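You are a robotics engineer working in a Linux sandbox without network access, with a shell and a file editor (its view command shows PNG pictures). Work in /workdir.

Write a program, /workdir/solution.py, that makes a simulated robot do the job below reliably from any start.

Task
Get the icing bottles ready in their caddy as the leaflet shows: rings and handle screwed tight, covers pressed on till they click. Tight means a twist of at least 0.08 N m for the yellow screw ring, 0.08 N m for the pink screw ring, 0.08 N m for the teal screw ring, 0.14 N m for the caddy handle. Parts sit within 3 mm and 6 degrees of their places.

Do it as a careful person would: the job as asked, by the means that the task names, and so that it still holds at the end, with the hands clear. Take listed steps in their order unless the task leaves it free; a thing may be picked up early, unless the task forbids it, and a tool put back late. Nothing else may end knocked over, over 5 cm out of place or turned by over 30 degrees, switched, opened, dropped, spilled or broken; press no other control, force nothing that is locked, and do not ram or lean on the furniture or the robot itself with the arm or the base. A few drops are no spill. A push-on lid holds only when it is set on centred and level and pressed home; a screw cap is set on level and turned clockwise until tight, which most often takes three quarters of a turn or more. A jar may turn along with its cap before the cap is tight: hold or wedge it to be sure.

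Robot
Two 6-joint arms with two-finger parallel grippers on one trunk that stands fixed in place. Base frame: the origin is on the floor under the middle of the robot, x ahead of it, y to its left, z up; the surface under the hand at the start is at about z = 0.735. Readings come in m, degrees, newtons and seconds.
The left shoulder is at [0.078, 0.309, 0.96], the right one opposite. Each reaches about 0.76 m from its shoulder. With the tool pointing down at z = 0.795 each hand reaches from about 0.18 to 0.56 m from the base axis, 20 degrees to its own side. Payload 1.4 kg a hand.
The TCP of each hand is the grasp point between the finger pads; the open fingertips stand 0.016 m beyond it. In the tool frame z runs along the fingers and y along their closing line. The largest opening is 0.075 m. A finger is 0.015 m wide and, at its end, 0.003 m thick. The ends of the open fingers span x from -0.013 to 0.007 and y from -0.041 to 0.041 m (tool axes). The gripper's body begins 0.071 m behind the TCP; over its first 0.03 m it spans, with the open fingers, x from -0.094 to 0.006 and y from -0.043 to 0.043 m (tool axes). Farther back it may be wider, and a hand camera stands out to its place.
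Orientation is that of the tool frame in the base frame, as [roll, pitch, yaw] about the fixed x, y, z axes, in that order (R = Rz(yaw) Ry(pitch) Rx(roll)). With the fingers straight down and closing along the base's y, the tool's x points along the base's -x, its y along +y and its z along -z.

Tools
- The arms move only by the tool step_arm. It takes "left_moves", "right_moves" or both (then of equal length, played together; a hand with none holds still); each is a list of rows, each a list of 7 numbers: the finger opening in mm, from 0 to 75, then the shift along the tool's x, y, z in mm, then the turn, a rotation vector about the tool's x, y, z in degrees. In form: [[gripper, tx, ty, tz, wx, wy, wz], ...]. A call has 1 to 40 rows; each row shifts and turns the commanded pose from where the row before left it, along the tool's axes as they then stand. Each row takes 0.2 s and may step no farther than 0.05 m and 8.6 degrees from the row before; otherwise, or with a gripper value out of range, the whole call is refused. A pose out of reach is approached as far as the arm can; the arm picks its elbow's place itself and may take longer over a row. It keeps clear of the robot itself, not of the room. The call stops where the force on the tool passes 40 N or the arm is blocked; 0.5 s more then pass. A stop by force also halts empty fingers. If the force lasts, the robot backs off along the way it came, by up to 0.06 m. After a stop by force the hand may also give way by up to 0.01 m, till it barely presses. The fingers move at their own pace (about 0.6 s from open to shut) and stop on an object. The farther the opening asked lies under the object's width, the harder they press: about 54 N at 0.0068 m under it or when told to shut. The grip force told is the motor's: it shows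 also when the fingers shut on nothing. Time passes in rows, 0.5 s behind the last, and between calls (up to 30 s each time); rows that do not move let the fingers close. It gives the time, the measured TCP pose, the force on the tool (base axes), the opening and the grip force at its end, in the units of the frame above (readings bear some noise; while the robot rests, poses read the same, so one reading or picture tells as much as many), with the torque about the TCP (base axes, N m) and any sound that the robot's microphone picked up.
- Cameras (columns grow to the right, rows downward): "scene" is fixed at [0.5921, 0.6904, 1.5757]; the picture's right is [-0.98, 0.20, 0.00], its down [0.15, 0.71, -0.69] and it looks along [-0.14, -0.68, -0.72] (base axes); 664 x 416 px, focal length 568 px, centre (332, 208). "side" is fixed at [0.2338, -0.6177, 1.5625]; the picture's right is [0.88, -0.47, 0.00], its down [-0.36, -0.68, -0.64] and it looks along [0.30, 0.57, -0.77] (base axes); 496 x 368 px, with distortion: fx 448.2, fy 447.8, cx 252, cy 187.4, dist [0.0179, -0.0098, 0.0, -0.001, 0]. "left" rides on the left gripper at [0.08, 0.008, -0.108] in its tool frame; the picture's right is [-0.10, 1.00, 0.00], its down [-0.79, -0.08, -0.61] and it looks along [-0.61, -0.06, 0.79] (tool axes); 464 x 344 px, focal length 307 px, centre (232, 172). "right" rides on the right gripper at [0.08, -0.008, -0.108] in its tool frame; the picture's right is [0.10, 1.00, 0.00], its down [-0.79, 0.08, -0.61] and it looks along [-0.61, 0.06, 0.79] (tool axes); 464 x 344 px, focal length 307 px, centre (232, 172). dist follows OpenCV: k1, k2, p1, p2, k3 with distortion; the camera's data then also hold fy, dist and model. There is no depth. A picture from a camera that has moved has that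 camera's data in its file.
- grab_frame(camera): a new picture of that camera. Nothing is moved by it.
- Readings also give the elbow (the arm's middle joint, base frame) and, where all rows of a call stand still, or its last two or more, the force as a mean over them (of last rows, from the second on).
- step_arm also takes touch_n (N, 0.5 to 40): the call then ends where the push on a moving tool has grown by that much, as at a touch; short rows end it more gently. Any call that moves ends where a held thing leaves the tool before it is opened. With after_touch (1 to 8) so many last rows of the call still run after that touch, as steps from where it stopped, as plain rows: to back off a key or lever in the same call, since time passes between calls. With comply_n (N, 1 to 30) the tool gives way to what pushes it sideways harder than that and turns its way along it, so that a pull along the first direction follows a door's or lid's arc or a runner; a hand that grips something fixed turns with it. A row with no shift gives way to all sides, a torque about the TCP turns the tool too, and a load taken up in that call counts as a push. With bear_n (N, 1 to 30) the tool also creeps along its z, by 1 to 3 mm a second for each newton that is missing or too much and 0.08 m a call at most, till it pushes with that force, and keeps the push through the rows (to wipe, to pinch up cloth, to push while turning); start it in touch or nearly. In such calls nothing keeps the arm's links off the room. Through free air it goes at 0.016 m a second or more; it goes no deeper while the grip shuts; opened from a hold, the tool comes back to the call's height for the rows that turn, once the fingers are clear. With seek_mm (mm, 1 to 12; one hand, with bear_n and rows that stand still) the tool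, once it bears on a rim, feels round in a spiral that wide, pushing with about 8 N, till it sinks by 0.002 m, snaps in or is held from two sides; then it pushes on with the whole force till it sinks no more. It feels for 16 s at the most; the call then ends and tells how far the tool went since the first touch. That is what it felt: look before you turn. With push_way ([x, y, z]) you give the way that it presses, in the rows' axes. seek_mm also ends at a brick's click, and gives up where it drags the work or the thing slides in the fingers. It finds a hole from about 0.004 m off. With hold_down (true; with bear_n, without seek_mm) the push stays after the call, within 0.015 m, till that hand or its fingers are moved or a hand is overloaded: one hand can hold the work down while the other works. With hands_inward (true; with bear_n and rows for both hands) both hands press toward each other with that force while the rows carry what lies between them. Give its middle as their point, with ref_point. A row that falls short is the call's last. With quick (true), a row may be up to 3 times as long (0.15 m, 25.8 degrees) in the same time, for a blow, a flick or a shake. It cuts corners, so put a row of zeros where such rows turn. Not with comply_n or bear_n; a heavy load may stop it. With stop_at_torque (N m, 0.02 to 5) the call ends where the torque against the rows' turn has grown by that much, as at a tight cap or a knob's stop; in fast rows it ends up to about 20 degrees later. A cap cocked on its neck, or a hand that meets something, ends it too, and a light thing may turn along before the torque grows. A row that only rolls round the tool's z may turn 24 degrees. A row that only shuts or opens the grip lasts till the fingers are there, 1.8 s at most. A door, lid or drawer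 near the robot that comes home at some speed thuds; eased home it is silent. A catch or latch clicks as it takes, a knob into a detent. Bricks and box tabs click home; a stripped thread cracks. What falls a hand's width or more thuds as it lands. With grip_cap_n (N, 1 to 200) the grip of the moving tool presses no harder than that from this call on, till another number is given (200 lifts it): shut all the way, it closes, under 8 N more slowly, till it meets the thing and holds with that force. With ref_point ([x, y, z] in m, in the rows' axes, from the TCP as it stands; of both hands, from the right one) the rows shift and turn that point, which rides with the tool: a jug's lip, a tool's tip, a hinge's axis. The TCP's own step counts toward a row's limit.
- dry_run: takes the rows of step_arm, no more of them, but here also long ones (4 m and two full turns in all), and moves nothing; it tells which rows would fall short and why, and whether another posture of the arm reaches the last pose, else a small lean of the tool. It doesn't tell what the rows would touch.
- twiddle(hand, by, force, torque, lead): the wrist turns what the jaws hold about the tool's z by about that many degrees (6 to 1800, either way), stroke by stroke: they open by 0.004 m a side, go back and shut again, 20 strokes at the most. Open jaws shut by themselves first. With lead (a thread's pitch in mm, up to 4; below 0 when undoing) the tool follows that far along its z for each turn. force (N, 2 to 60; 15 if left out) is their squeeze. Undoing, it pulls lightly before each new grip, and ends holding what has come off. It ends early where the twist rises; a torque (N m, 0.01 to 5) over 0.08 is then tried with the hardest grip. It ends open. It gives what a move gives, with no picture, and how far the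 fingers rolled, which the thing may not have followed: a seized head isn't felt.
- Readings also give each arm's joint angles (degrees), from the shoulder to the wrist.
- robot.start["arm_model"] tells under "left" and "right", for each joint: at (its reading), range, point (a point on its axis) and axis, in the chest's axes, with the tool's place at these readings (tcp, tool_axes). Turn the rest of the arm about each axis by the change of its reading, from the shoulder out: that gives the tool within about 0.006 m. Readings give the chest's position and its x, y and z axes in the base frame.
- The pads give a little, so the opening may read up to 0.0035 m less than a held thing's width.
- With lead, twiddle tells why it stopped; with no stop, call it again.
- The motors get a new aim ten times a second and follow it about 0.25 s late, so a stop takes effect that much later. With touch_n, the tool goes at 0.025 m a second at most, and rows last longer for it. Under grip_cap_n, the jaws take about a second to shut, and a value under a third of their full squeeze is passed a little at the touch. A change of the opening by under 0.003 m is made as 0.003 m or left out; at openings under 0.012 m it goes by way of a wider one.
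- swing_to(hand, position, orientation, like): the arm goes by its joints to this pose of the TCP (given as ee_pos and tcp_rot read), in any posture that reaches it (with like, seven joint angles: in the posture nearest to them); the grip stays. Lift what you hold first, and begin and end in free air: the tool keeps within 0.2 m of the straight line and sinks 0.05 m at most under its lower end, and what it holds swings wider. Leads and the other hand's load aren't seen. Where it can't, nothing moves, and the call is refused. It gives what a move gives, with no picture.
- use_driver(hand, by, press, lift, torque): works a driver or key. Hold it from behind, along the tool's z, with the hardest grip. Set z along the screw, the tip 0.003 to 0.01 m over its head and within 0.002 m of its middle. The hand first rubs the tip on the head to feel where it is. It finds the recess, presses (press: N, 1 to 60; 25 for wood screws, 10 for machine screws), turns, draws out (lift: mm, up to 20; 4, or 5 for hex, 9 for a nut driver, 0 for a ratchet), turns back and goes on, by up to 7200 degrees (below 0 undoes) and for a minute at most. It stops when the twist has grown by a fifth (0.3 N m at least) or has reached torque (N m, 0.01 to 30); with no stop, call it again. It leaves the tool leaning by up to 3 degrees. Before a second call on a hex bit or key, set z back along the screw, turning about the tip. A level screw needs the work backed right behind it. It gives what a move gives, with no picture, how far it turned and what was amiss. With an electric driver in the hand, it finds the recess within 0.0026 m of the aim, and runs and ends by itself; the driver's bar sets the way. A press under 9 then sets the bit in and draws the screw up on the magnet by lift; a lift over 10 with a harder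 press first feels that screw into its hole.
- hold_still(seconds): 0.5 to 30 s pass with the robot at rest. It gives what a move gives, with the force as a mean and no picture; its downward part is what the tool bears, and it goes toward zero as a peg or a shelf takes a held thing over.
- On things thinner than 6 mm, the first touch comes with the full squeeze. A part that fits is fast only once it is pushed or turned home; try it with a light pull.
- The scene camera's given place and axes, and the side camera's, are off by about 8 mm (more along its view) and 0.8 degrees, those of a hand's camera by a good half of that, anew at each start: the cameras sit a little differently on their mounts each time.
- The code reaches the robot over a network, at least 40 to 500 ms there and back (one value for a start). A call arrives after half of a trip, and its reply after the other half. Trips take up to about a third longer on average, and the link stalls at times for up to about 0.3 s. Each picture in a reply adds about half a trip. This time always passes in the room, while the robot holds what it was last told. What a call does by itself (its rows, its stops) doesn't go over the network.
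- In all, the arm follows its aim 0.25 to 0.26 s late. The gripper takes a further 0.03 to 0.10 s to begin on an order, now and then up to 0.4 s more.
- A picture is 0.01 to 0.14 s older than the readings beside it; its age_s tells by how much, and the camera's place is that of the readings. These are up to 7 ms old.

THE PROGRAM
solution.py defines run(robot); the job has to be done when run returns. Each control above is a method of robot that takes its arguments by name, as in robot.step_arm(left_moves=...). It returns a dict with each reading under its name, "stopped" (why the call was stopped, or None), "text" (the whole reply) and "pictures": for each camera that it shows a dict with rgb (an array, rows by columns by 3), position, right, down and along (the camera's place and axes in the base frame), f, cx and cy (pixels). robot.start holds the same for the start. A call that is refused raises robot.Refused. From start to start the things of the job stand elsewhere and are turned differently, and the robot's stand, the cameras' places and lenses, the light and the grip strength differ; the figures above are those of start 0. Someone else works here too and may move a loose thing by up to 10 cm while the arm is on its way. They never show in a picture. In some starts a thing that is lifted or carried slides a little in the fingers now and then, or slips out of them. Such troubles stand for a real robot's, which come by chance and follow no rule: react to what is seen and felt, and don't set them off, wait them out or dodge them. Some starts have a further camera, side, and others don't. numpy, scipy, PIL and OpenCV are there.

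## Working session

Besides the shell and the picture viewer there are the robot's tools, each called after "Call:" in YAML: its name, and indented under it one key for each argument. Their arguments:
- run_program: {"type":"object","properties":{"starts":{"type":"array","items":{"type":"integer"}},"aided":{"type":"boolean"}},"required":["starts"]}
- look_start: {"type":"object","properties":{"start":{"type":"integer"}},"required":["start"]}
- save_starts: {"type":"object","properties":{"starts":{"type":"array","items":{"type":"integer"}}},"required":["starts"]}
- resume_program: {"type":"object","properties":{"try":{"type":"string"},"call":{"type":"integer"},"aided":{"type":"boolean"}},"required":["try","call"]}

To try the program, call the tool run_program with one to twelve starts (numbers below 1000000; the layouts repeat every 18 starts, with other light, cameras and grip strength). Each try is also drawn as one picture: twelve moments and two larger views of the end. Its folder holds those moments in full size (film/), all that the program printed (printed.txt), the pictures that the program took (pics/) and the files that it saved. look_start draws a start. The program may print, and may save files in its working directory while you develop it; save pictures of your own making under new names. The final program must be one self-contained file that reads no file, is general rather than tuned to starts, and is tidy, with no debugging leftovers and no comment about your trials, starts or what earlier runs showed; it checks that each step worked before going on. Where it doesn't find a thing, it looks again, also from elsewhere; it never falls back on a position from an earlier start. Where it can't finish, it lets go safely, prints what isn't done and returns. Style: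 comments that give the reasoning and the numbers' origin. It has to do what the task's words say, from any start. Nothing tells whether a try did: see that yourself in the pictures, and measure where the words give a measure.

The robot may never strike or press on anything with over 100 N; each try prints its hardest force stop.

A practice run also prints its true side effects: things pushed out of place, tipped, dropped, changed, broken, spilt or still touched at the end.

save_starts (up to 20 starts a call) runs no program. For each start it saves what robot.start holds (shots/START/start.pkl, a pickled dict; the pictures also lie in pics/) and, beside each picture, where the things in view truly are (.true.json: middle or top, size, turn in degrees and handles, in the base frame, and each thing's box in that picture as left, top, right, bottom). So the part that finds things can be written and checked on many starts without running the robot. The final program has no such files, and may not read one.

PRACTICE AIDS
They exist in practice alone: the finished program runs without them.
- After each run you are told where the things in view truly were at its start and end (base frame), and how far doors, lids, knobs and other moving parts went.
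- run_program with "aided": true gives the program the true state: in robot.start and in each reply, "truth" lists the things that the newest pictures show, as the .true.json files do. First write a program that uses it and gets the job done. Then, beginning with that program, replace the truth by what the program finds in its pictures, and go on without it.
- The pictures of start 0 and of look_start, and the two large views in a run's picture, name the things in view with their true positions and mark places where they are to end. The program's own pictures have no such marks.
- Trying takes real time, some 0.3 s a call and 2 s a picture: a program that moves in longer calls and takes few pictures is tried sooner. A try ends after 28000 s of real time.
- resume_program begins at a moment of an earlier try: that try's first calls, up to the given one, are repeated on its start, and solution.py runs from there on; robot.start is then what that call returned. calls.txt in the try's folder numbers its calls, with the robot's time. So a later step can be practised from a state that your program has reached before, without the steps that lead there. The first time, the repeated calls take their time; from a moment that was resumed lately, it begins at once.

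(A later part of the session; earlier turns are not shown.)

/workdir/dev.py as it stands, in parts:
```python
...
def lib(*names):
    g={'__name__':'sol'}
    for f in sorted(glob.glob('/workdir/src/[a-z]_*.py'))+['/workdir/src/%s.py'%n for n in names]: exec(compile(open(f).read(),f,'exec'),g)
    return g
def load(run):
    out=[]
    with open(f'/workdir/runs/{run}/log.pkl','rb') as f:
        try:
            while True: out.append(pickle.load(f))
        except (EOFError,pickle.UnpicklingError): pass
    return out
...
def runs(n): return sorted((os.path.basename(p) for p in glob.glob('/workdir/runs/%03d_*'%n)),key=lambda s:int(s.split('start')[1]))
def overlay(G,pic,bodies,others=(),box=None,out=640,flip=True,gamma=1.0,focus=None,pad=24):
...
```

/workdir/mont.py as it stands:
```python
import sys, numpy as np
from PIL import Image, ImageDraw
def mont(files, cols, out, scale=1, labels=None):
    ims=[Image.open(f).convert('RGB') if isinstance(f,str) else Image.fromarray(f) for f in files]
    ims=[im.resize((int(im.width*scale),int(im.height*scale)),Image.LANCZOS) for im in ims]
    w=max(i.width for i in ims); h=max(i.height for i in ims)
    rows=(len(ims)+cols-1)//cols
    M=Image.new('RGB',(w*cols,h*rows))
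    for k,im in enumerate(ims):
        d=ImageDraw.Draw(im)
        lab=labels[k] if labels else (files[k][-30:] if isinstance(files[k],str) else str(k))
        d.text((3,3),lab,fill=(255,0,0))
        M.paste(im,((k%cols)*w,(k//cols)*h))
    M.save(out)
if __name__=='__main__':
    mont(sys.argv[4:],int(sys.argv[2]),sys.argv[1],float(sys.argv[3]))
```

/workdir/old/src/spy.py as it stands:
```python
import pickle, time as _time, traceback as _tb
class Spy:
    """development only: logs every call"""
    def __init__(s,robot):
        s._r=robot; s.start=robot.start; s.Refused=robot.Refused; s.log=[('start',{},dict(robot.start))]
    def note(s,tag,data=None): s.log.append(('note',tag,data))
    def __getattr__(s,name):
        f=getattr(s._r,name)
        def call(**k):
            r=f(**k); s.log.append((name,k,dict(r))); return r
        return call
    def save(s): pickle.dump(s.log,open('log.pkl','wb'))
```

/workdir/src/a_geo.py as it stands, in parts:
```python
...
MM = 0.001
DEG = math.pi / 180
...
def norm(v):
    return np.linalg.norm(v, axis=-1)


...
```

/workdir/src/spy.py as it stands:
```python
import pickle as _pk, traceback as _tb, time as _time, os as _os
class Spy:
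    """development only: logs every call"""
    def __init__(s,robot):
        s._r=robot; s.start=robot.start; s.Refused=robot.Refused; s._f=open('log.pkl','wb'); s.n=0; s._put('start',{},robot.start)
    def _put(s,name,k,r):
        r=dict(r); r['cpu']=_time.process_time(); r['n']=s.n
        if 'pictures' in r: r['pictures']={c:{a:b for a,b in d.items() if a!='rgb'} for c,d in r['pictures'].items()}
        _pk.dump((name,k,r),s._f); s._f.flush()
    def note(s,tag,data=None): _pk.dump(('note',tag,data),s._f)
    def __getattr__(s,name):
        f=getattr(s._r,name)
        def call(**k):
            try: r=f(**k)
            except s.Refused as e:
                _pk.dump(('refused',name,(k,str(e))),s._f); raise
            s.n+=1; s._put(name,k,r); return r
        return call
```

Call:
run_program:
  starts: [0,2,4,5,6,9,11,12,14,15,16,17]
  aided: true

```text
start 0: the program ran to its end; ended at 440 s after 266 calls; force stops 1, the hardest at 48 N; side effects: none; picture: runs/006_start0/film.png
truly, at the start (base frame, m): bottle caddy middle [0.49, 0.035, 0.756], turned -90.0 degrees; yellow icing bottle middle [0.538, 0.289, 0.786], turned -37.0 degrees; piping nozzle middle [0.662, -0.21, 0.752], turned 56.0 degrees; pink icing bottle middle [0.642, 0.082, 0.786], turned 37.0 degrees; piping nozzle middle [0.633, 0.207, 0.752], turned 69.0 degrees; teal icing bottle middle [0.454, 0.198, 0.786], turned 18.0 degrees; piping nozzle middle [0.712, -0.297, 0.752], turned 48.0 degrees; nozzle brush middle [0.391, 0.295, 0.796], turned -90.0 degrees; yellow screw ring middle [0.597, -0.165, 0.743], turned -16.0 degrees; nozzle cover middle [0.351, -0.11, 0.746], turned 19.0 degrees; pink screw ring middle [0.394, -0.316, 0.743], turned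 -30.0 degrees; nozzle cover middle [0.421, -0.244, 0.746], turned 32.0 degrees; teal screw ring middle [0.433, -0.163, 0.743], turned -159.0 degrees; nozzle cover middle [0.485, -0.286, 0.746], turned 154.0 degrees; caddy handle middle [0.307, 0.151, 0.746], turned -128.0 degrees; white guide ring middle [0.385, -0.42, 0.743], turned -90.0 degrees
truly, at the end (base frame, m): bottle caddy middle [0.49, 0.035, 0.756], turned -90.0 degrees; yellow icing bottle middle [0.538, 0.289, 0.786], turned -37.0 degrees; piping nozzle middle [0.662, -0.21, 0.752], turned 56.0 degrees; pink icing bottle middle [0.642, 0.082, 0.786], turned 37.0 degrees; piping nozzle middle [0.633, 0.207, 0.752], turned 69.0 degrees; teal icing bottle middle [0.454, 0.198, 0.786], turned 18.0 degrees; piping nozzle middle [0.712, -0.297, 0.752], turned 48.0 degrees; nozzle brush middle [0.391, 0.295, 0.796], turned -90.0 degrees; yellow screw ring middle [0.597, -0.165, 0.743], turned -16.0 degrees; nozzle cover middle [0.351, -0.11, 0.746], turned 19.0 degrees; pink screw ring middle [0.394, -0.316, 0.743], turned -30.0 degrees; nozzle cover middle [0.421, -0.244, 0.746], turned 32.0 degrees; teal screw ring middle [0.433, -0.163, 0.743], turned -159.0 degrees; nozzle cover middle [0.485, -0.286, 0.746], turned 154.0 degrees; caddy handle middle [0.307, 0.151, 0.746], turned -128.0 degrees; white guide ring middle [0.385, -0.42, 0.743], turned -90.0 degrees

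start 2: the program ran to its end; ended at 420 s after 229 calls; force stops 0; side effects: none; picture: runs/006_start2/film.png
truly, at the start (base frame, m): bottle caddy middle [0.54, 0.035, 0.756], turned -90.0 degrees; yellow icing bottle middle [0.469, 0.181, 0.786], turned -53.0 degrees; piping nozzle middle [0.339, 0.022, 0.752], turned 3.0 degrees; pink icing bottle middle [0.357, 0.186, 0.786], turned -158.0 degrees; piping nozzle middle [0.381, -0.01, 0.752], turned -84.0 degrees; teal icing bottle middle [0.62, 0.192, 0.786], turned 104.0 degrees; piping nozzle middle [0.388, 0.05, 0.752], turned 57.0 degrees; nozzle brush middle [0.441, 0.295, 0.796], turned -90.0 degrees; yellow screw ring middle [0.608, -0.296, 0.743], turned 62.0 degrees; nozzle cover middle [0.343, -0.121, 0.746], turned 36.0 degrees; pink screw ring middle [0.379, -0.242, 0.743], turned 173.0 degrees; nozzle cover middle [0.491, -0.232, 0.746], turned -112.0 degrees; teal screw ring middle [0.732, -0.206, 0.743], turned 177.0 degrees; nozzle cover middle [0.725, 0.049, 0.746], turned -112.0 degrees; caddy handle middle [0.625, 0.324, 0.746], turned 41.0 degrees; white guide ring middle [0.435, -0.42, 0.743], turned -90.0 degrees
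truly, at the end (base frame, m): bottle caddy middle [0.54, 0.035, 0.756], turned -90.0 degrees; yellow icing bottle middle [0.469, 0.181, 0.786], turned -53.0 degrees; piping nozzle middle [0.339, 0.022, 0.752], turned 3.0 degrees; pink icing bottle middle [0.357, 0.186, 0.786], turned -158.0 degrees; piping nozzle middle [0.381, -0.01, 0.752], turned -84.0 degrees; teal icing bottle middle [0.62, 0.192, 0.786], turned 104.0 degrees; piping nozzle middle [0.388, 0.05, 0.752], turned 57.0 degrees; nozzle brush middle [0.441, 0.295, 0.796], turned -90.0 degrees; yellow screw ring middle [0.608, -0.296, 0.743], turned 62.0 degrees; nozzle cover middle [0.343, -0.121, 0.746], turned 36.0 degrees; pink screw ring middle [0.379, -0.242, 0.743], turned 173.0 degrees; nozzle cover middle [0.491, -0.232, 0.746], turned -112.0 degrees; teal screw ring middle [0.732, -0.206, 0.743], turned 177.0 degrees; nozzle cover middle [0.725, 0.049, 0.746], turned -112.0 degrees; caddy handle middle [0.625, 0.324, 0.746], turned 41.0 degrees; white guide ring middle [0.435, -0.42, 0.743], turned -90.0 degrees
no spot left 10 -0.01360915005019209
no spot left 40 -0.013094339854463285

start 4: the program ran to its end; ended at 365 s after 226 calls; force stops 0; side effects: none; picture: runs/006_start4/film.png
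truly, at the start (base frame, m): bottle caddy middle [0.595, -0.001, 0.756], turned -92.0 degrees; yellow icing bottle middle [0.401, 0.09, 0.786], turned -66.0 degrees; piping nozzle middle [0.603, -0.281, 0.752], turned -31.0 degrees; pink icing bottle middle [0.445, -0.101, 0.786], turned -140.0 degrees; piping nozzle middle [0.425, -0.328, 0.752], turned 168.0 degrees; teal icing bottle middle [0.749, -0.152, 0.786], turned -137.0 degrees; piping nozzle middle [0.412, -0.016, 0.752], turned -32.0 degrees; nozzle brush middle [0.491, 0.245, 0.796], turned -90.0 degrees; yellow screw ring middle [0.629, -0.214, 0.743], turned -88.0 degrees; nozzle cover middle [0.524, -0.364, 0.746], turned 9.0 degrees; pink screw ring middle [0.491, -0.243, 0.743], turned -85.0 degrees; nozzle cover middle [0.668, -0.13, 0.746], turned 179.0 degrees; teal screw ring middle [0.458, -0.385, 0.743], turned -147.0 degrees; nozzle cover middle [0.579, -0.351, 0.746], turned -4.0 degrees; caddy handle middle [0.597, 0.164, 0.747], turned 15.0 degrees; white guide ring middle [0.485, -0.47, 0.743], turned -90.0 degrees
truly, at the end (base frame, m): bottle caddy middle [0.595, -0.001, 0.756], turned -92.0 degrees; yellow icing bottle middle [0.401, 0.09, 0.786], turned -66.0 degrees; piping nozzle middle [0.603, -0.281, 0.752], turned -31.0 degrees; pink icing bottle middle [0.445, -0.101, 0.786], turned -140.0 degrees; piping nozzle middle [0.425, -0.328, 0.752], turned 168.0 degrees; teal icing bottle middle [0.749, -0.152, 0.786], turned -137.0 degrees; piping nozzle middle [0.412, -0.016, 0.752], turned -32.0 degrees; nozzle brush middle [0.491, 0.245, 0.796], turned -90.0 degrees; yellow screw ring middle [0.629, -0.214, 0.743], turned -88.0 degrees; nozzle cover middle [0.524,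 -0.364, 0.746], turned 9.0 degrees; pink screw ring middle [0.491, -0.243, 0.743], turned -85.0 degrees; nozzle cover middle [0.668, -0.13, 0.746], turned 179.0 degrees; teal screw ring middle [0.458, -0.385, 0.743], turned -147.0 degrees; nozzle cover middle [0.579, -0.351, 0.746], turned -4.0 degrees; caddy handle middle [0.597, 0.164, 0.747], turned 15.0 degrees; white guide ring middle [0.485, -0.47, 0.743], turned -90.0 degrees
no spot left 10 -0.022070227841890857
no spot left 40 -0.02575856977241543

start 5: the program ran to its end; ended at 459 s after 258 calls; force stops 1, the hardest at 45 N; side effects: none; picture: runs/006_start5/film.png
truly, at the start (base frame, m): bottle caddy middle [0.522, 0.12, 0.756], turned -84.0 degrees; yellow icing bottle middle [0.654, 0.314, 0.786], turned -9.0 degrees; piping nozzle middle [0.636, -0.086, 0.752], turned 26.0 degrees; pink icing bottle middle [0.336, 0.26, 0.786], turned 33.0 degrees; piping nozzle middle [0.311, 0.13, 0.752], turned 30.0 degrees; teal icing bottle middle [0.514, 0.27, 0.786], turned -67.0 degrees; piping nozzle middle [0.564, -0.202, 0.752], turned -117.0 degrees; nozzle brush middle [0.391, 0.345, 0.796], turned -90.0 degrees; yellow screw ring middle [0.662, -0.144, 0.743], turned -33.0 degrees; nozzle cover middle [0.339, -0.036, 0.746], turned -154.0 degrees; pink screw ring middle [0.317, -0.166, 0.743], turned 16.0 degrees; nozzle cover middle [0.475, -0.219, 0.746], turned -30.0 degrees; teal screw ring middle [0.514, -0.146, 0.743], turned -83.0 degrees; nozzle cover middle [0.491, -0.064, 0.746], turned 122.0 degrees; caddy handle middle [0.661, 0.128, 0.747], turned -92.0 degrees; white guide ring middle [0.385, -0.37, 0.743], turned -90.0 degrees
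truly, at the end (base frame, m): bottle caddy middle [0.522, 0.12, 0.756], turned -84.0 degrees; yellow icing bottle middle [0.654, 0.314, 0.786], turned -9.0 degrees; piping nozzle middle [0.636, -0.086, 0.752], turned 26.0 degrees; pink icing bottle middle [0.336, 0.26, 0.786], turned 33.0 degrees; piping nozzle middle [0.311, 0.13, 0.752], turned 30.0 degrees; teal icing bottle middle [0.514, 0.27, 0.786], turned -67.0 degrees; piping nozzle middle [0.564, -0.202, 0.752], turned -117.0 degrees; nozzle brush middle [0.391, 0.345, 0.796], turned -90.0 degrees; yellow screw ring middle [0.662, -0.144, 0.743], turned -33.0 degrees; nozzle cover middle [0.339, -0.036, 0.746], turned -154.0 degrees; pink screw ring middle [0.317, -0.166, 0.743], turned 16.0 degrees; nozzle cover middle [0.475, -0.219, 0.746], turned -30.0 degrees; teal screw ring middle [0.514, -0.146, 0.743], turned -83.0 degrees; nozzle cover middle [0.491, -0.064, 0.746], turned 122.0 degrees; caddy handle middle [0.661, 0.128, 0.747], turned -92.0 degrees; white guide ring middle [0.385, -0.37, 0.743], turned -90.0 degrees

start 6: the program ran to its end; ended at 512 s after 259 calls; force stops 0; side effects: none; picture: runs/006_start6/film.png
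truly, at the start (base frame, m): bottle caddy middle [0.49, 0.135, 0.756], turned -90.0 degrees; yellow icing bottle middle [0.362, 0.307, 0.786], turned -86.0 degrees; piping nozzle middle [0.36, 0.251, 0.752], turned -171.0 degrees; pink icing bottle middle [0.296, 0.105, 0.786], turned -14.0 degrees; piping nozzle middle [0.628, -0.226, 0.752], turned 75.0 degrees; teal icing bottle middle [0.532, 0.324, 0.786], turned -82.0 degrees; piping nozzle middle [0.558, -0.249, 0.752], turned 122.0 degrees; nozzle brush middle [0.391, 0.395, 0.796], turned -90.0 degrees; yellow screw ring middle [0.355, 0.101, 0.743], turned -179.0 degrees; nozzle cover middle [0.624, 0.093, 0.746], turned 123.0 degrees; pink screw ring middle [0.535, -0.132, 0.743], turned -170.0 degrees; nozzle cover middle [0.477, -0.085, 0.746], turned -174.0 degrees; teal screw ring middle [0.304, -0.114, 0.743], turned -180.0 degrees; nozzle cover middle [0.356, -0.147, 0.746], turned 33.0 degrees; caddy handle middle [0.662, 0.201, 0.747], turned -58.0 degrees; white guide ring middle [0.385, -0.32, 0.743], turned -90.0 degrees
truly, at the end (base frame, m): bottle caddy middle [0.49, 0.135, 0.756], turned -90.0 degrees; yellow icing bottle middle [0.362, 0.307, 0.786], turned -86.0 degrees; piping nozzle middle [0.36, 0.251, 0.752], turned -171.0 degrees; pink icing bottle middle [0.296, 0.105, 0.786], turned -14.0 degrees; piping nozzle middle [0.628, -0.226, 0.752], turned 75.0 degrees; teal icing bottle middle [0.532, 0.324, 0.786], turned -82.0 degrees; piping nozzle middle [0.558, -0.249, 0.752], turned 122.0 degrees; nozzle brush middle [0.391, 0.395, 0.796], turned -90.0 degrees; yellow screw ring middle [0.355, 0.101, 0.743], turned -179.0 degrees; nozzle cover middle [0.624, 0.093, 0.746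], turned 123.0 degrees; pink screw ring middle [0.535, -0.132, 0.743], turned -170.0 degrees; nozzle cover middle [0.477, -0.085, 0.746], turned -174.0 degrees; teal screw ring middle [0.304, -0.114, 0.743], turned -180.0 degrees; nozzle cover middle [0.356, -0.147, 0.746], turned 33.0 degrees; caddy handle middle [0.662, 0.201, 0.747], turned -58.0 degrees; white guide ring middle [0.385, -0.32, 0.743], turned -90.0 degrees

start 9: the program ran to its end; ended at 432 s after 268 calls; force stops 1, the hardest at 46 N; side effects: none; picture: runs/006_start9/film.png
truly, at the start (base frame, m): bottle caddy middle [0.49, 0.085, 0.756], turned -90.0 degrees; yellow icing bottle middle [0.57, 0.348, 0.786], turned -50.0 degrees; piping nozzle middle [0.302, 0.098, 0.752], turned 153.0 degrees; pink icing bottle middle [0.467, 0.25, 0.786], turned -145.0 degrees; piping nozzle middle [0.684, -0.067, 0.752], turned 57.0 degrees; teal icing bottle middle [0.679, 0.029, 0.786], turned 4.0 degrees; piping nozzle middle [0.45, -0.197, 0.752], turned -49.0 degrees; nozzle brush middle [0.391, 0.345, 0.796], turned -90.0 degrees; yellow screw ring middle [0.592, -0.253, 0.743], turned 144.0 degrees; nozzle cover middle [0.559, -0.082, 0.746], turned 173.0 degrees; pink screw ring middle [0.352, 0.154, 0.743], turned 22.0 degrees; nozzle cover middle [0.483, -0.057, 0.746], turned -138.0 degrees; teal screw ring middle [0.354, 0.033, 0.743], turned 78.0 degrees; nozzle cover middle [0.335, -0.138, 0.746], turned -15.0 degrees; caddy handle middle [0.675, 0.262, 0.747], turned 82.0 degrees; white guide ring middle [0.385, -0.37, 0.743], turned -90.0 degrees
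truly, at the end (base frame, m): bottle caddy middle [0.49, 0.085, 0.756], turned -90.0 degrees; yellow icing bottle middle [0.57, 0.348, 0.786], turned -50.0 degrees; piping nozzle middle [0.302, 0.098, 0.752], turned 153.0 degrees; pink icing bottle middle [0.467, 0.25, 0.786], turned -145.0 degrees; piping nozzle middle [0.684, -0.067, 0.752], turned 57.0 degrees; teal icing bottle middle [0.679, 0.029, 0.786], turned 4.0 degrees; piping nozzle middle [0.45, -0.197, 0.752], turned -49.0 degrees; nozzle brush middle [0.391, 0.345, 0.796], turned -90.0 degrees; yellow screw ring middle [0.592, -0.253, 0.743], turned 144.0 degrees; nozzle cover middle [0.559, -0.082, 0.746], turned 173.0 degrees; pink screw ring middle [0.352, 0.154, 0.743], turned 22.0 degrees; nozzle cover middle [0.483, -0.057, 0.746], turned -138.0 degrees; teal screw ring middle [0.354, 0.033, 0.743], turned 78.0 degrees; nozzle cover middle [0.335, -0.138, 0.746], turned -15.0 degrees; caddy handle middle [0.675, 0.262, 0.747], turned 82.0 degrees; white guide ring middle [0.385, -0.37, 0.743], turned -90.0 degrees

start 11: the program ran to its end; ended at 465 s after 240 calls; force stops 2, the hardest at 45 N; side effects: none; picture: runs/006_start11/film.png
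truly, at the start (base frame, m): bottle caddy middle [0.483, 0.034, 0.756], turned -92.0 degrees; yellow icing bottle middle [0.631, 0.198, 0.786], turned -123.0 degrees; piping nozzle middle [0.475, -0.341, 0.752], turned 69.0 degrees; pink icing bottle middle [0.324, 0.15, 0.786], turned 23.0 degrees; piping nozzle middle [0.526, -0.104, 0.752], turned -19.0 degrees; teal icing bottle middle [0.309, 0.236, 0.786], turned -5.0 degrees; piping nozzle middle [0.593, -0.184, 0.752], turned -126.0 degrees; nozzle brush middle [0.391, 0.295, 0.796], turned -90.0 degrees; yellow screw ring middle [0.629, 0.088, 0.743], turned -144.0 degrees; nozzle cover middle [0.541, -0.183, 0.746], turned 154.0 degrees; pink screw ring middle [0.445, -0.222, 0.743], turned -106.0 degrees; nozzle cover middle [0.347, -0.112, 0.746], turned -36.0 degrees; teal screw ring middle [0.629, -0.097, 0.743], turned -1.0 degrees; nozzle cover middle [0.356, -0.229, 0.746], turned 26.0 degrees; caddy handle middle [0.504, 0.278, 0.747], turned -105.0 degrees; white guide ring middle [0.385, -0.42, 0.743], turned -90.0 degrees
truly, at the end (base frame, m): bottle caddy middle [0.483, 0.034, 0.756], turned -92.0 degrees; yellow icing bottle middle [0.631, 0.198, 0.786], turned -123.0 degrees; piping nozzle middle [0.475, -0.341, 0.752], turned 69.0 degrees; pink icing bottle middle [0.324, 0.15, 0.786], turned 23.0 degrees; piping nozzle middle [0.526, -0.104, 0.752], turned -19.0 degrees; teal icing bottle middle [0.309, 0.236, 0.786], turned -5.0 degrees; piping nozzle middle [0.593, -0.184, 0.752], turned -126.0 degrees; nozzle brush middle [0.391, 0.295, 0.796], turned -90.0 degrees; yellow screw ring middle [0.629, 0.088, 0.743], turned -144.0 degrees; nozzle cover middle [0.541, -0.183,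 0.746], turned 154.0 degrees; pink screw ring middle [0.445, -0.222, 0.743], turned -106.0 degrees; nozzle cover middle [0.347, -0.112, 0.746], turned -36.0 degrees; teal screw ring middle [0.629, -0.097, 0.743], turned -1.0 degrees; nozzle cover middle [0.356, -0.229, 0.746], turned 26.0 degrees; caddy handle middle [0.504, 0.278, 0.747], turned -105.0 degrees; white guide ring middle [0.385, -0.42, 0.743], turned -90.0 degrees
no spot left 10 0.0013592506707567932

start 12: the program ran to its end; ended at 429 s after 227 calls; force stops 0; side effects: none; picture: runs/006_start12/film.png
truly, at the start (base frame, m): bottle caddy middle [0.332, 0.055, 0.756], turned 63.0 degrees; yellow icing bottle middle [0.5, 0.26, 0.786], turned 151.0 degrees; piping nozzle middle [0.428, -0.252, 0.752], turned 38.0 degrees; pink icing bottle middle [0.522, 0.071, 0.786], turned 168.0 degrees; piping nozzle middle [0.531, -0.158, 0.752], turned 162.0 degrees; teal icing bottle middle [0.627, 0.027, 0.786], turned 156.0 degrees; piping nozzle middle [0.317, -0.284, 0.752], turned -115.0 degrees; nozzle brush middle [0.341, 0.245, 0.796], turned -90.0 degrees; yellow screw ring middle [0.308, -0.379, 0.743], turned -177.0 degrees; nozzle cover middle [0.42, -0.339, 0.746], turned 176.0 degrees; pink screw ring middle [0.275, -0.176, 0.743], turned -139.0 degrees; nozzle cover middle [0.481, -0.3, 0.746], turned 39.0 degrees; teal screw ring middle [0.585, -0.127, 0.743], turned -24.0 degrees; nozzle cover middle [0.54, -0.04, 0.746], turned -110.0 degrees; caddy handle middle [0.381, 0.293, 0.747], turned 155.0 degrees; white guide ring middle [0.335, -0.47, 0.743], turned -90.0 degrees
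truly, at the end (base frame, m): bottle caddy middle [0.332, 0.055, 0.756], turned 63.0 degrees; yellow icing bottle middle [0.5, 0.26, 0.786], turned 151.0 degrees; piping nozzle middle [0.428, -0.252, 0.752], turned 38.0 degrees; pink icing bottle middle [0.522, 0.071, 0.786], turned 168.0 degrees; piping nozzle middle [0.531, -0.158, 0.752], turned 162.0 degrees; teal icing bottle middle [0.627, 0.027, 0.786], turned 156.0 degrees; piping nozzle middle [0.317, -0.284, 0.752], turned -115.0 degrees; nozzle brush middle [0.341, 0.245, 0.796], turned -90.0 degrees; yellow screw ring middle [0.308, -0.379, 0.743], turned -177.0 degrees; nozzle cover middle [0.42, -0.339, 0.746], turned 176.0 degrees; pink screw ring middle [0.275, -0.176, 0.743], turned -139.0 degrees; nozzle cover middle [0.481, -0.3, 0.746], turned 39.0 degrees; teal screw ring middle [0.585, -0.127, 0.743], turned -24.0 degrees; nozzle cover middle [0.54, -0.04, 0.746], turned -110.0 degrees; caddy handle middle [0.381, 0.293, 0.747], turned 155.0 degrees; white guide ring middle [0.335, -0.47, 0.743], turned -90.0 degrees
no spot left 10 -0.007328860176241837
no spot left 40 -0.010597912634831787

start 14: the program ran to its end; ended at 481 s after 266 calls; force stops 1, the hardest at 45 N; side effects: none; picture: runs/006_start14/film.png
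truly, at the start (base frame, m): bottle caddy middle [0.489, 0.088, 0.756], turned -94.0 degrees; yellow icing bottle middle [0.395, 0.232, 0.786], turned -71.0 degrees; piping nozzle middle [0.44, 0.34, 0.752], turned 3.0 degrees; pink icing bottle middle [0.611, 0.275, 0.786], turned -30.0 degrees; piping nozzle middle [0.698, 0.167, 0.752], turned 93.0 degrees; teal icing bottle middle [0.423, 0.462, 0.786], turned -63.0 degrees; piping nozzle middle [0.515, 0.342, 0.752], turned -100.0 degrees; nozzle brush middle [0.391, 0.395, 0.796], turned -90.0 degrees; yellow screw ring middle [0.587, -0.055, 0.743], turned 96.0 degrees; nozzle cover middle [0.309, 0.132, 0.746], turned -161.0 degrees; pink screw ring middle [0.471, -0.163, 0.743], turned 149.0 degrees; nozzle cover middle [0.671, -0.145, 0.746], turned -164.0 degrees; teal screw ring middle [0.415, -0.239, 0.743], turned -4.0 degrees; nozzle cover middle [0.413, -0.046, 0.746], turned 145.0 degrees; caddy handle middle [0.309, 0.26, 0.747], turned 72.0 degrees; white guide ring middle [0.385, -0.32, 0.743], turned -90.0 degrees
truly, at the end (base frame, m): bottle caddy middle [0.489, 0.088, 0.756], turned -94.0 degrees; yellow icing bottle middle [0.395, 0.232, 0.786], turned -71.0 degrees; piping nozzle middle [0.44, 0.34, 0.752], turned 3.0 degrees; pink icing bottle middle [0.611, 0.275, 0.786], turned -30.0 degrees; piping nozzle middle [0.698, 0.167, 0.752], turned 93.0 degrees; teal icing bottle middle [0.423, 0.462, 0.786], turned -63.0 degrees; piping nozzle middle [0.515, 0.342, 0.752], turned -100.0 degrees; nozzle brush middle [0.391, 0.395, 0.796], turned -90.0 degrees; yellow screw ring middle [0.587, -0.055, 0.743], turned 96.0 degrees; nozzle cover middle [0.309, 0.132, 0.746], turned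 -161.0 degrees; pink screw ring middle [0.471, -0.163, 0.743], turned 149.0 degrees; nozzle cover middle [0.671, -0.145, 0.746], turned -164.0 degrees; teal screw ring middle [0.415, -0.239, 0.743], turned -4.0 degrees; nozzle cover middle [0.413, -0.046, 0.746], turned 145.0 degrees; caddy handle middle [0.309, 0.26, 0.747], turned 72.0 degrees; white guide ring middle [0.385, -0.32, 0.743], turned -90.0 degrees

start 15: the program ran to its end; ended at 408 s after 219 calls; force stops 0; side effects: none; picture: runs/006_start15/film.png
truly, at the start (base frame, m): bottle caddy middle [0.49, -0.065, 0.756], turned -90.0 degrees; yellow icing bottle middle [0.51, 0.231, 0.786], turned 29.0 degrees; piping nozzle middle [0.434, -0.282, 0.752], turned 115.0 degrees; pink icing bottle middle [0.67, 0.104, 0.786], turned -40.0 degrees; piping nozzle middle [0.495, -0.411, 0.752], turned 42.0 degrees; teal icing bottle middle [0.587, -0.275, 0.786], turned -176.0 degrees; piping nozzle middle [0.33, -0.184, 0.752], turned -121.0 degrees; nozzle brush middle [0.391, 0.195, 0.796], turned -90.0 degrees; yellow screw ring middle [0.63, -0.015, 0.743], turned 123.0 degrees; nozzle cover middle [0.427, -0.356, 0.746], turned -93.0 degrees; pink screw ring middle [0.587, -0.4, 0.743], turned -103.0 degrees; nozzle cover middle [0.339, -0.288, 0.746], turned -167.0 degrees; teal screw ring middle [0.42, -0.2, 0.743], turned 137.0 degrees; nozzle cover middle [0.642, -0.091, 0.746], turned 160.0 degrees; caddy handle middle [0.298, -0.011, 0.742], turned 112.0 degrees; white guide ring middle [0.385, -0.52, 0.743], turned -90.0 degrees
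truly, at the end (base frame, m): bottle caddy middle [0.49, -0.065, 0.756], turned -90.0 degrees; yellow icing bottle middle [0.51, 0.231, 0.786], turned 29.0 degrees; piping nozzle middle [0.434, -0.282, 0.752], turned 115.0 degrees; pink icing bottle middle [0.67, 0.104, 0.786], turned -40.0 degrees; piping nozzle middle [0.495, -0.411, 0.752], turned 42.0 degrees; teal icing bottle middle [0.587, -0.275, 0.786], turned -176.0 degrees; piping nozzle middle [0.33, -0.184, 0.752], turned -121.0 degrees; nozzle brush middle [0.391, 0.195, 0.796], turned -90.0 degrees; yellow screw ring middle [0.63, -0.015, 0.743], turned 123.0 degrees; nozzle cover middle [0.427, -0.356, 0.746], turned -93.0 degrees; pink screw ring middle [0.587, -0.4, 0.743], turned -103.0 degrees; nozzle cover middle [0.339, -0.288, 0.746], turned -167.0 degrees; teal screw ring middle [0.42, -0.2, 0.743], turned 137.0 degrees; nozzle cover middle [0.642, -0.091, 0.746], turned 160.0 degrees; caddy handle middle [0.298, -0.011, 0.742], turned 112.0 degrees; white guide ring middle [0.385, -0.52, 0.743], turned -90.0 degrees
no spot left 10 -0.021069564702525023
no spot left 40 -0.01682891718054928

start 16: the program ran to its end; ended at 513 s after 246 calls; force stops 0; side effects: none; picture: runs/006_start16/film.png
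truly, at the start (base frame, m): bottle caddy middle [0.531, 0.039, 0.756], turned -89.0 degrees; yellow icing bottle middle [0.547, 0.326, 0.786], turned -106.0 degrees; piping nozzle middle [0.486, 0.184, 0.752], turned 165.0 degrees; pink icing bottle middle [0.43, 0.236, 0.786], turned -104.0 degrees; piping nozzle middle [0.672, -0.16, 0.752], turned -109.0 degrees; teal icing bottle middle [0.379, -0.042, 0.786], turned -58.0 degrees; piping nozzle middle [0.693, 0.088, 0.752], turned -73.0 degrees; nozzle brush middle [0.441, 0.295, 0.796], turned -90.0 degrees; yellow screw ring middle [0.406, -0.19, 0.743], turned 159.0 degrees; nozzle cover middle [0.552, -0.347, 0.746], turned 117.0 degrees; pink screw ring middle [0.566, -0.169, 0.743], turned 172.0 degrees; nozzle cover middle [0.401, -0.358, 0.746], turned 173.0 degrees; teal screw ring middle [0.392, -0.119, 0.743], turned 138.0 degrees; nozzle cover middle [0.512, -0.19, 0.746], turned -171.0 degrees; caddy handle middle [0.653, 0.276, 0.747], turned -51.0 degrees; white guide ring middle [0.435, -0.42, 0.743], turned -90.0 degrees
truly, at the end (base frame, m): bottle caddy middle [0.531, 0.039, 0.756], turned -89.0 degrees; yellow icing bottle middle [0.547, 0.326, 0.786], turned -106.0 degrees; piping nozzle middle [0.486, 0.184, 0.752], turned 165.0 degrees; pink icing bottle middle [0.43, 0.236, 0.786], turned -104.0 degrees; piping nozzle middle [0.672, -0.16, 0.752], turned -109.0 degrees; teal icing bottle middle [0.379, -0.042, 0.786], turned -58.0 degrees; piping nozzle middle [0.693, 0.088, 0.752], turned -73.0 degrees; nozzle brush middle [0.441, 0.295, 0.796], turned -90.0 degrees; yellow screw ring middle [0.406, -0.19, 0.743], turned 159.0 degrees; nozzle cover middle [0.552, -0.347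, 0.746], turned 117.0 degrees; pink screw ring middle [0.566, -0.169, 0.743], turned 172.0 degrees; nozzle cover middle [0.401, -0.358, 0.746], turned 173.0 degrees; teal screw ring middle [0.392, -0.119, 0.743], turned 138.0 degrees; nozzle cover middle [0.512, -0.19, 0.746], turned -171.0 degrees; caddy handle middle [0.653, 0.276, 0.747], turned -51.0 degrees; white guide ring middle [0.435, -0.42, 0.743], turned -90.0 degrees
no spot left 10 -0.003945093138144916

start 17: the program ran to its end; ended at 495 s after 226 calls; force stops 1, the hardest at 46 N; side effects: none; picture: runs/006_start17/film.png
truly, at the start (base frame, m): bottle caddy middle [0.507, -0.068, 0.756], turned -93.0 degrees; yellow icing bottle middle [0.695, 0.172, 0.786], turned -143.0 degrees; piping nozzle middle [0.384, -0.285, 0.752], turned -82.0 degrees; pink icing bottle middle [0.486, 0.077, 0.786], turned -83.0 degrees; piping nozzle middle [0.516, -0.31, 0.752], turned 55.0 degrees; teal icing bottle middle [0.29, -0.082, 0.786], turned 35.0 degrees; piping nozzle middle [0.386, -0.412, 0.752], turned 16.0 degrees; nozzle brush middle [0.341, 0.195, 0.796], turned -90.0 degrees; yellow screw ring middle [0.273, 0.009, 0.743], turned -168.0 degrees; nozzle cover middle [0.462, -0.208, 0.746], turned -115.0 degrees; pink screw ring middle [0.491, -0.439, 0.743], turned 73.0 degrees; nozzle cover middle [0.564, -0.223, 0.746], turned 156.0 degrees; teal screw ring middle [0.352, -0.206, 0.743], turned 167.0 degrees; nozzle cover middle [0.317, -0.378, 0.746], turned -169.0 degrees; caddy handle middle [0.524, 0.209, 0.747], turned 6.0 degrees; white guide ring middle [0.335, -0.52, 0.743], turned -90.0 degrees
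truly, at the end (base frame, m): bottle caddy middle [0.507, -0.068, 0.756], turned -93.0 degrees; yellow icing bottle middle [0.695, 0.172, 0.786], turned -143.0 degrees; piping nozzle middle [0.384, -0.285, 0.752], turned -82.0 degrees; pink icing bottle middle [0.486, 0.077, 0.786], turned -83.0 degrees; piping nozzle middle [0.516, -0.31, 0.752], turned 55.0 degrees; teal icing bottle middle [0.29, -0.082, 0.786], turned 35.0 degrees; piping nozzle middle [0.386, -0.412, 0.752], turned 16.0 degrees; nozzle brush middle [0.341, 0.195, 0.796], turned -90.0 degrees; yellow screw ring middle [0.273, 0.009, 0.743], turned -168.0 degrees; nozzle cover middle [0.462, -0.208, 0.746], turned -115.0 degrees; pink screw ring middle [0.491, -0.439, 0.743], turned 73.0 degrees; nozzle cover middle [0.564, -0.223, 0.746], turned 156.0 degrees; teal screw ring middle [0.352, -0.206, 0.743], turned 167.0 degrees; nozzle cover middle [0.317, -0.378, 0.746], turned -169.0 degrees; caddy handle middle [0.524, 0.209, 0.747], turned 6.0 degrees; white guide ring middle [0.335, -0.52, 0.743], turned -90.0 degrees
no spot left 10 -0.006534841204059545
no spot left 40 -0.004175499942780596
```

```bash
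cd /workdir
cat > a1.py <<'EOF'
from dev import *
G=lib(); globals().update(G); np.set_printoptions(precision=2)
for run in runs(6)[:3]:
    L=load(run)
    for n,tag,d in L:
        if n=='note' and tag=='first': print(tag,d[0],(d[1]-d[2])/DEG)
        if n=='note' and tag=='swing': print(tag,d[0],(d[1]-d[2])/DEG)
print([l[2]['text'] for l in L if l[0]=='swing_to'][0][:300])
E={}
for run in runs(6):
    for n,tag,d in load(run):
        if n=='note' and tag=='servo': E.setdefault(d[-1],[]).append(np.r_[d[-2]/MM,(d[1]-d[5])/DEG])
for k,v in E.items(): print(k,np.sqrt(np.mean(np.square(v),0)),np.percentile(norm(np.array(v)[:,:3]),[50,90,99]))
L=load(runs(6)[0]); c=0
for n,tag,d in L:
    if n=='note' and tag=='servo' and c<21: c+=1; print(d[-1],'way',d[4].astype(int),'moved',(d[3]-d[6])/DEG,'lag',(d[2]-d[3])/DEG,'err',d[-2]/MM)
    if n=='note' and tag in('down','press') and d[0]=='left': print(tag,d[1],(d[2]-d[3])/DEG,(d[5]-[0,0,.735])*1000,d[6],d[7],d[8:] )
EOF
python3 a1.py
```

```text
first left [-0.08  0.03 -0.03  0.05 -0.09 -0.07]
swing left [-0.33 -1.17 -1.24  1.26 -0.79  3.61]
first right [ 0.04  0.   -0.    0.   -0.   -0.06]
swing right [-0.14 -1.36  1.18  0.89  0.39 -1.6 ]
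first left [ 0.01  0.05 -0.08  0.12 -0.03  0.01]
swing left [ 0.04 -0.99  0.89  1.4  -0.71 -1.51]
first right [ 0.06  0.03 -0.03  0.   -0.    0.06]
swing right [ 0.26 -1.11  0.65  1.19 -0.24  3.71]
first left [-0.05  0.05 -0.06  0.04 -0.09 -0.05]
swing left [-0.09 -0.78 -0.84  2.48 -0.85  2.76]
first right [ 0.   -0.02  0.02 -0.    0.    0.  ]
swing right [-0.16  1.02 -1.35  1.73 -0.31 -1.31]
time_s: 2.1
left_ee_pos: [0.2751, 0.4277, 1.0121]
left_tcp_rot: [179.1, 0.8, -154.2]
left_contact_force: [-1.2, -0.3, -0.7]
left_wrist_torque: [0.05, -0.1, 0.01]
left_width: 0.075
left_grip_force: 0.0
left_joint angles: [-29.5, 4.4, 0.0, 92.6, 82.2, 90.8, -3.7]
left_elbow: [0.095, 0.32, 1.2232]
righ
30 [1.19 1.07 3.14 0.13 0.39 0.47 0.47 0.19 0.19] [ 2.46  5.04 10.74]
20 [0.85 0.73 2.   0.11 0.32 0.37 0.34 0.19 0.18] [1.54 3.54 6.03]
13 [0.77 0.83 1.65 0.13 0.22 0.38 0.34 0.2  0.18] [1.46 2.99 4.83]
8 [0.75 0.76 1.57 0.11 0.21 0.34 0.3  0.18 0.17] [1.31 2.99 4.5 ]
4 [0.81 0.76 1.87 0.11 0.28 0.34 0.32 0.16 0.16] [1.4  3.07 6.41]
2 [0.84 0.63 1.48 0.09 0.19 0.32 0.25 0.15 0.16] [1.28 2.68 4.86]
0 [0.8  0.64 1.46 0.09 0.18 0.28 0.26 0.16 0.17] [1.34 2.66 4.34]
30 way [ 1  1  1 -1  1  1] moved [ 0.43  1.66  4.24 -4.59  1.34  0.28] lag [ 0.49  0.79  1.15 -1.53  1.06  1.18] err [-1.42 -1.36  1.05]
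20 way [-1  1  1 -1 -1 -1] moved [-0.95  0.47  1.54 -1.75 -1.63 -1.03] lag [-0.13  0.61  1.49 -1.83 -0.46 -0.49] err [-0.46  0.54 -1.12]
13 way [ 1  1  1 -1  1  1] moved [ 0.85 -0.14  2.22 -2.58  1.39  1.13] lag [ 0.69  0.84  1.04 -1.42  1.06  1.27] err [ 0.49 -1.09  1.58]
8 way [ 1  1  1 -1  1  1] moved [ 0.06  0.02  0.89 -1.22  0.08  0.02] lag [ 0.74  1.28  0.69 -0.98  0.98  1.28] err [-0.02 -0.67 -0.13]
4 way [ 1  1  1 -1  1  1] moved [ 0.22  0.68  0.46 -0.29  0.07  0.2 ] lag [ 0.86  1.    0.87 -1.3   1.02  1.34] err [ 0.42 -0.77  0.99]
2 way [ 1 -1  1 -1  1  1] moved [ 0.1  -0.89  0.2  -0.67 -0.06 -0.05] lag [ 0.88 -1.26  1.21 -1.44  1.08  1.45] err [-1.27 -0.31 -4.71]
0 way [ 1  1  1 -1  1  1] moved [ 0.27  1.12  0.81 -0.63  0.15  0.43] lag [ 0.64  0.73  1.12 -1.44  0.87  1.13] err [0.9  1.2  2.06]
30 way [ 1  1  1 -1  1  1] moved [ 0.1   0.17  4.57 -5.33  0.25  0.14] lag [ 0.62  0.92  0.85 -1.26  0.77  1.02] err [ 0.33 -0.81  0.43]
20 way [ 1  1  1 -1 -1  1] moved [-0.01 -0.04  2.1  -2.31 -0.64 -0.11] lag [ 0.8   1.14  0.77 -1.05 -0.55  1.17] err [-0.52 -0.3  -0.7 ]
13 way [ 1  1  1 -1  1  1] moved [ 0.47  0.22  1.63 -1.11  0.53  0.18] lag [ 0.68  1.01  0.78 -1.3   1.03  1.29] err [1.2  0.17 1.  ]
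8 way [ 1  1  1 -1  1  1] moved [-0.01  0.1   0.68 -1.48 -0.04  0.29] lag [ 0.75  1.28  0.87 -1.32  1.16  1.26] err [-0.32  0.12 -1.71]
4 way [-1  1  1 -1  1 -1] moved [-0.29  0.74  0.6  -0.71  0.29 -0.38] lag [-0.21  1.09  1.05 -1.61  0.95 -0.53] err [ 0.3  -0.39  0.31]
2 way [-1 -1  1 -1 -1 -1] moved [-0.06 -0.69  0.58 -0.84 -0.56 -0.1 ] lag [-0.23 -0.8   1.05 -1.55 -0.51 -0.48] err [-0.19  0.27 -2.23]
0 way [-1  1  1 -1 -1  1] moved [ 0.08  0.78  0.66 -0.63  0.08  0.45] lag [-0.33  1.01  0.77 -1.33 -0.59  1.17] err [0.72 0.06 1.78]
30 way [-1  1  1 -1 -1 -1] moved [ 0.05  1.03  3.14 -4.68  0.01  0.07] lag [-0.42  1.14  1.08 -1.63 -0.64 -0.81] err [-0.15  0.17 -2.15]
20 way [-1  1  1 -1 -1 -1] moved [-0.03  0.44  2.15 -2.48 -0.21 -0.32] lag [-0.39  1.06  1.38 -1.81 -0.52 -0.77] err [-0.56  0.37 -0.94]
13 way [ 1  1  1 -1  1  1] moved [ 0.42 -0.05  2.13 -2.28  0.42  0.81] lag [ 0.69  1.24  0.99 -1.38  0.98  0.74] err [0.92 0.51 0.69]
8 way [ 1  1  1 -1  1 -1] moved [ 0.04  0.21  0.58 -0.46  0.05 -0.64] lag [ 0.68  1.22  1.22 -1.71  1.01 -0.8 ] err [ 0.21  0.19 -0.51]
4 way [-1  1  1 -1 -1 -1] moved [-0.57  0.19  1.3  -1.38 -0.24 -0.35] lag [-0.36  1.22  0.87 -1.54 -0.66 -0.61] err [ 0.77 -1.03  1.96]
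2 way [ 1  1  1 -1 -1  1] moved [ 0.5  -0.01  0.09 -0.31 -0.04  0.24] lag [ 0.56  1.39  0.79 -1.53 -0.77  0.99] err [ 0.74  0.32 -0.12]
0 way [-1  1  1 -1 -1  1] moved [-0.46  0.07  0.41 -0.45 -0.28  0.27] lag [-0.34  1.65  0.64 -1.54 -0.59  0.98] err [ 1.33 -0.05 -0.31]
down 30 [-0.48  1.91  0.38 -1.   -0.75 -0.85] [309.87 -25.08  57.83] [0.5, -0.3, 2.0] [0.02, 0.02, 0.03] ()
down 24 [-0.64  2.09 -0.15 -0.49 -0.94 -1.  ] [309.8  -24.66  48.19] [-0.9, -1.2, 1.4] [0.03, 0.03, 0.03] ()
down 18 [-0.69  1.92 -1.84 -0.9  -1.04 -0.97] [308.68 -21.97  41.03] [-3.1, 1.8, 0.0] [0.03, -0.02, 0.03] ()
down 12 [-0.61  1.68 -0.1  -1.13 -0.9  -0.9 ] [308.93 -21.92  34.46] [-0.6, 1.1, 1.1] [0.05, 0.02, 0.04] ()
down 6 [-0.54  1.8   0.05 -0.94 -0.73  0.99] [309.99 -23.62  29.72] [0.3, 0.1, 0.4] [0.05, -0.01, -0.08] ()
down 0 [ 0.47  1.68  0.21 -1.15  0.95 -0.85] [308.71 -24.48  23.53] [0.0, 0.0, 1.4] [0.03, 0.04, 0.05] ()
down -6 [-0.62  1.69  0.29 -1.23 -0.78  1.  ] [309.52 -23.9   17.8 ] [-1.2, -0.4, 1.3] [0.04, 0.0, -0.02] ()
down -12 [-0.62  2.02  0.58 -1.85  1.17 -1.39] [310.13 -23.91  14.99] [-0.7, -0.6, 7.7] [0.05, 0.03, 0.07] ()
down -18 [-0.65  2.77  0.71 -2.73  1.17 -1.4 ] [310.18 -23.97  14.67] [-1.2, -0.8, 9.5] [0.1, 0.05, 0.04] ()
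press 0 [-0.63  2.55 -0.12 -0.95  1.13 -0.99] [309.91 -23.61  14.43] [-3.6, 0.6, 6.8] [-0.01, 0.0, 0.01] (None,)
press 4 [-0.67  3.61  0.36 -0.97  1.08 -0.94] [309.79 -23.45  14.14] [-1.5, -1.0, 9.8] [0.1, 0.05, 0.04] (None,)
press 8 [-0.62  4.62 -0.48 -1.07  0.93 -0.99] [309.74 -23.39  13.64] [-3.6, 0.8, 11.3] [0.08, 0.01, 0.04] (None,)
press 12 [-0.67  5.48  0.38 -1.49  0.77 -1.03] [310.07 -23.82  12.95] [-3.5, 1.6, 15.8] [0.08, 0.04, 0.04] (None,)
press 16 [-0.74  6.5   2.35 -1.47  0.61 -1.13] [309.57 -23.38  12.14] [-0.8, -3.0, 21.5] [0.15, 0.08, 0.03] (None,)
press 20 [-0.7   7.44  2.9  -1.69  0.77 -1.07] [308.95 -22.7   10.58] [-0.5, -1.8, 24.5] [0.2, 0.08, 0.03] (None,)
press 25 [-0.59  5.4   3.07 -1.38  0.55 -1.02] [308.11 -21.59  10.85] [1.4, -3.3, 20.8] [0.16, 0.1, 0.03] (None,)
press 12 [-0.44  2.09  0.07 -1.27  0.84 -0.87] [310.07 -23.9   14.25] [-2.5, 0.0, 6.5] [0.02, 0.02, 0.04] (None,)
press 0 [-0.61  2.66 -1.69 -0.88  1.2  -0.97] [310.15 -23.59  14.31] [-3.7, 2.7, 3.0] [-0.02, -0.02, 0.07] (None,)
down 30 [-0.62  1.76  0.35 -1.02 -0.85 -0.88] [311.1  -45.34  53.97] [0.1, -0.7, 0.9] [0.06, 0.02, 0.04] ()
down 24 [-0.52  1.63  0.65 -1.34  0.99  1.01] [312.12 -44.67  48.86] [-0.5, -1.3, 2.0] [0.07, 0.03, -0.07] ()
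down 18 [ 0.46  1.64  0.07 -0.61 -0.72 -0.99] [308.09 -45.37  41.57] [1.1, 0.2, 0.9] [0.02, -0.02, 0.02] ()
down 12 [-0.57  1.7  -1.67 -1.1   1.13 -0.75] [311.27 -45.27  37.41] [-2.0, 2.1, 2.4] [0.0, 0.05, -0.02] ()
down 6 [-0.52  1.78 -1.48 -1.12  0.99  1.11] [313.1  -46.29  33.08] [-0.1, 1.6, 1.2] [0.05, 0.02, -0.03] ()
down 0 [ 0.33  1.7   0.21 -1.17  0.71  0.97] [307.71 -44.36  23.95] [0.1, 0.2, 3.3] [0.07, 0.06, -0.05] ()
down -6 [-0.88  2.68 -2.08 -1.92 -1.29  1.09] [309.   -43.89  23.42] [-5.0, 5.8, 6.9] [0.01, 0.02, -0.03] ()
down -12 [-0.88  3.72 -1.98 -3.15 -1.24  0.97] [308.99 -43.86  22.99] [-8.3, 7.5, 12.9] [0.13, 0.06, -0.02] ()
press 0 [-0.6   2.29 -1.58 -1.99 -0.88  1.07] [309.09 -43.77  22.98] [-5.7, 4.8, 10.3] [0.09, 0.05, 0.0] (None,)
press 4 [-0.7   3.32 -0.83  0.23 -1.39  0.94] [308.93 -43.97  22.87] [-6.1, 3.9, 12.5] [0.03, 0.03, 0.0] (None,)
press 8 [-0.84  4.35  2.06  2.56 -0.24  0.76] [308.25 -43.1   21.6 ] [-4.7, 2.5, 19.7] [0.11, 0.09, -0.04] (None,)
press 12 [-0.75  5.39  2.57  5.28 -0.79 -1.28] [306.43 -42.62  19.93] [-4.1, 1.8, 20.6] [0.04, 0.09, 0.03] (None,)
press 16 [-0.95  6.51  1.03  7.27 -1.29 -1.04] [305.55 -42.66  19.4 ] [-6.0, 2.4, 21.8] [0.01, 0.03, 0.03] (None,)
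press 20 [-1.08  7.36  2.03  9.13 -1.93 -1.1 ] [304.46 -42.36  17.54] [-4.9, 2.1, 26.7] [-0.03, 0.01, 0.05] (None,)
press 25 [-1.17  8.26  2.71 12.06 -2.55 -1.13] [301.45 -40.56  12.67] [-5.5, 0.9, 27.7] [-0.04, -0.04, 0.03] (None,)
press 12 [-0.62 -1.61 -1.6  -1.34  0.99 -0.88] [302.61 -42.54  16.18] [-5.4, 0.8, 25.2] [-0.03, 0.01, 0.1] (None,)
press 0 [-1.   -1.73 -1.5  -2.9   1.99 -1.03] [302.98 -42.62  16.7 ] [-6.3, 1.5, 25.3] [0.01, 0.02, 0.02] (None,)
```

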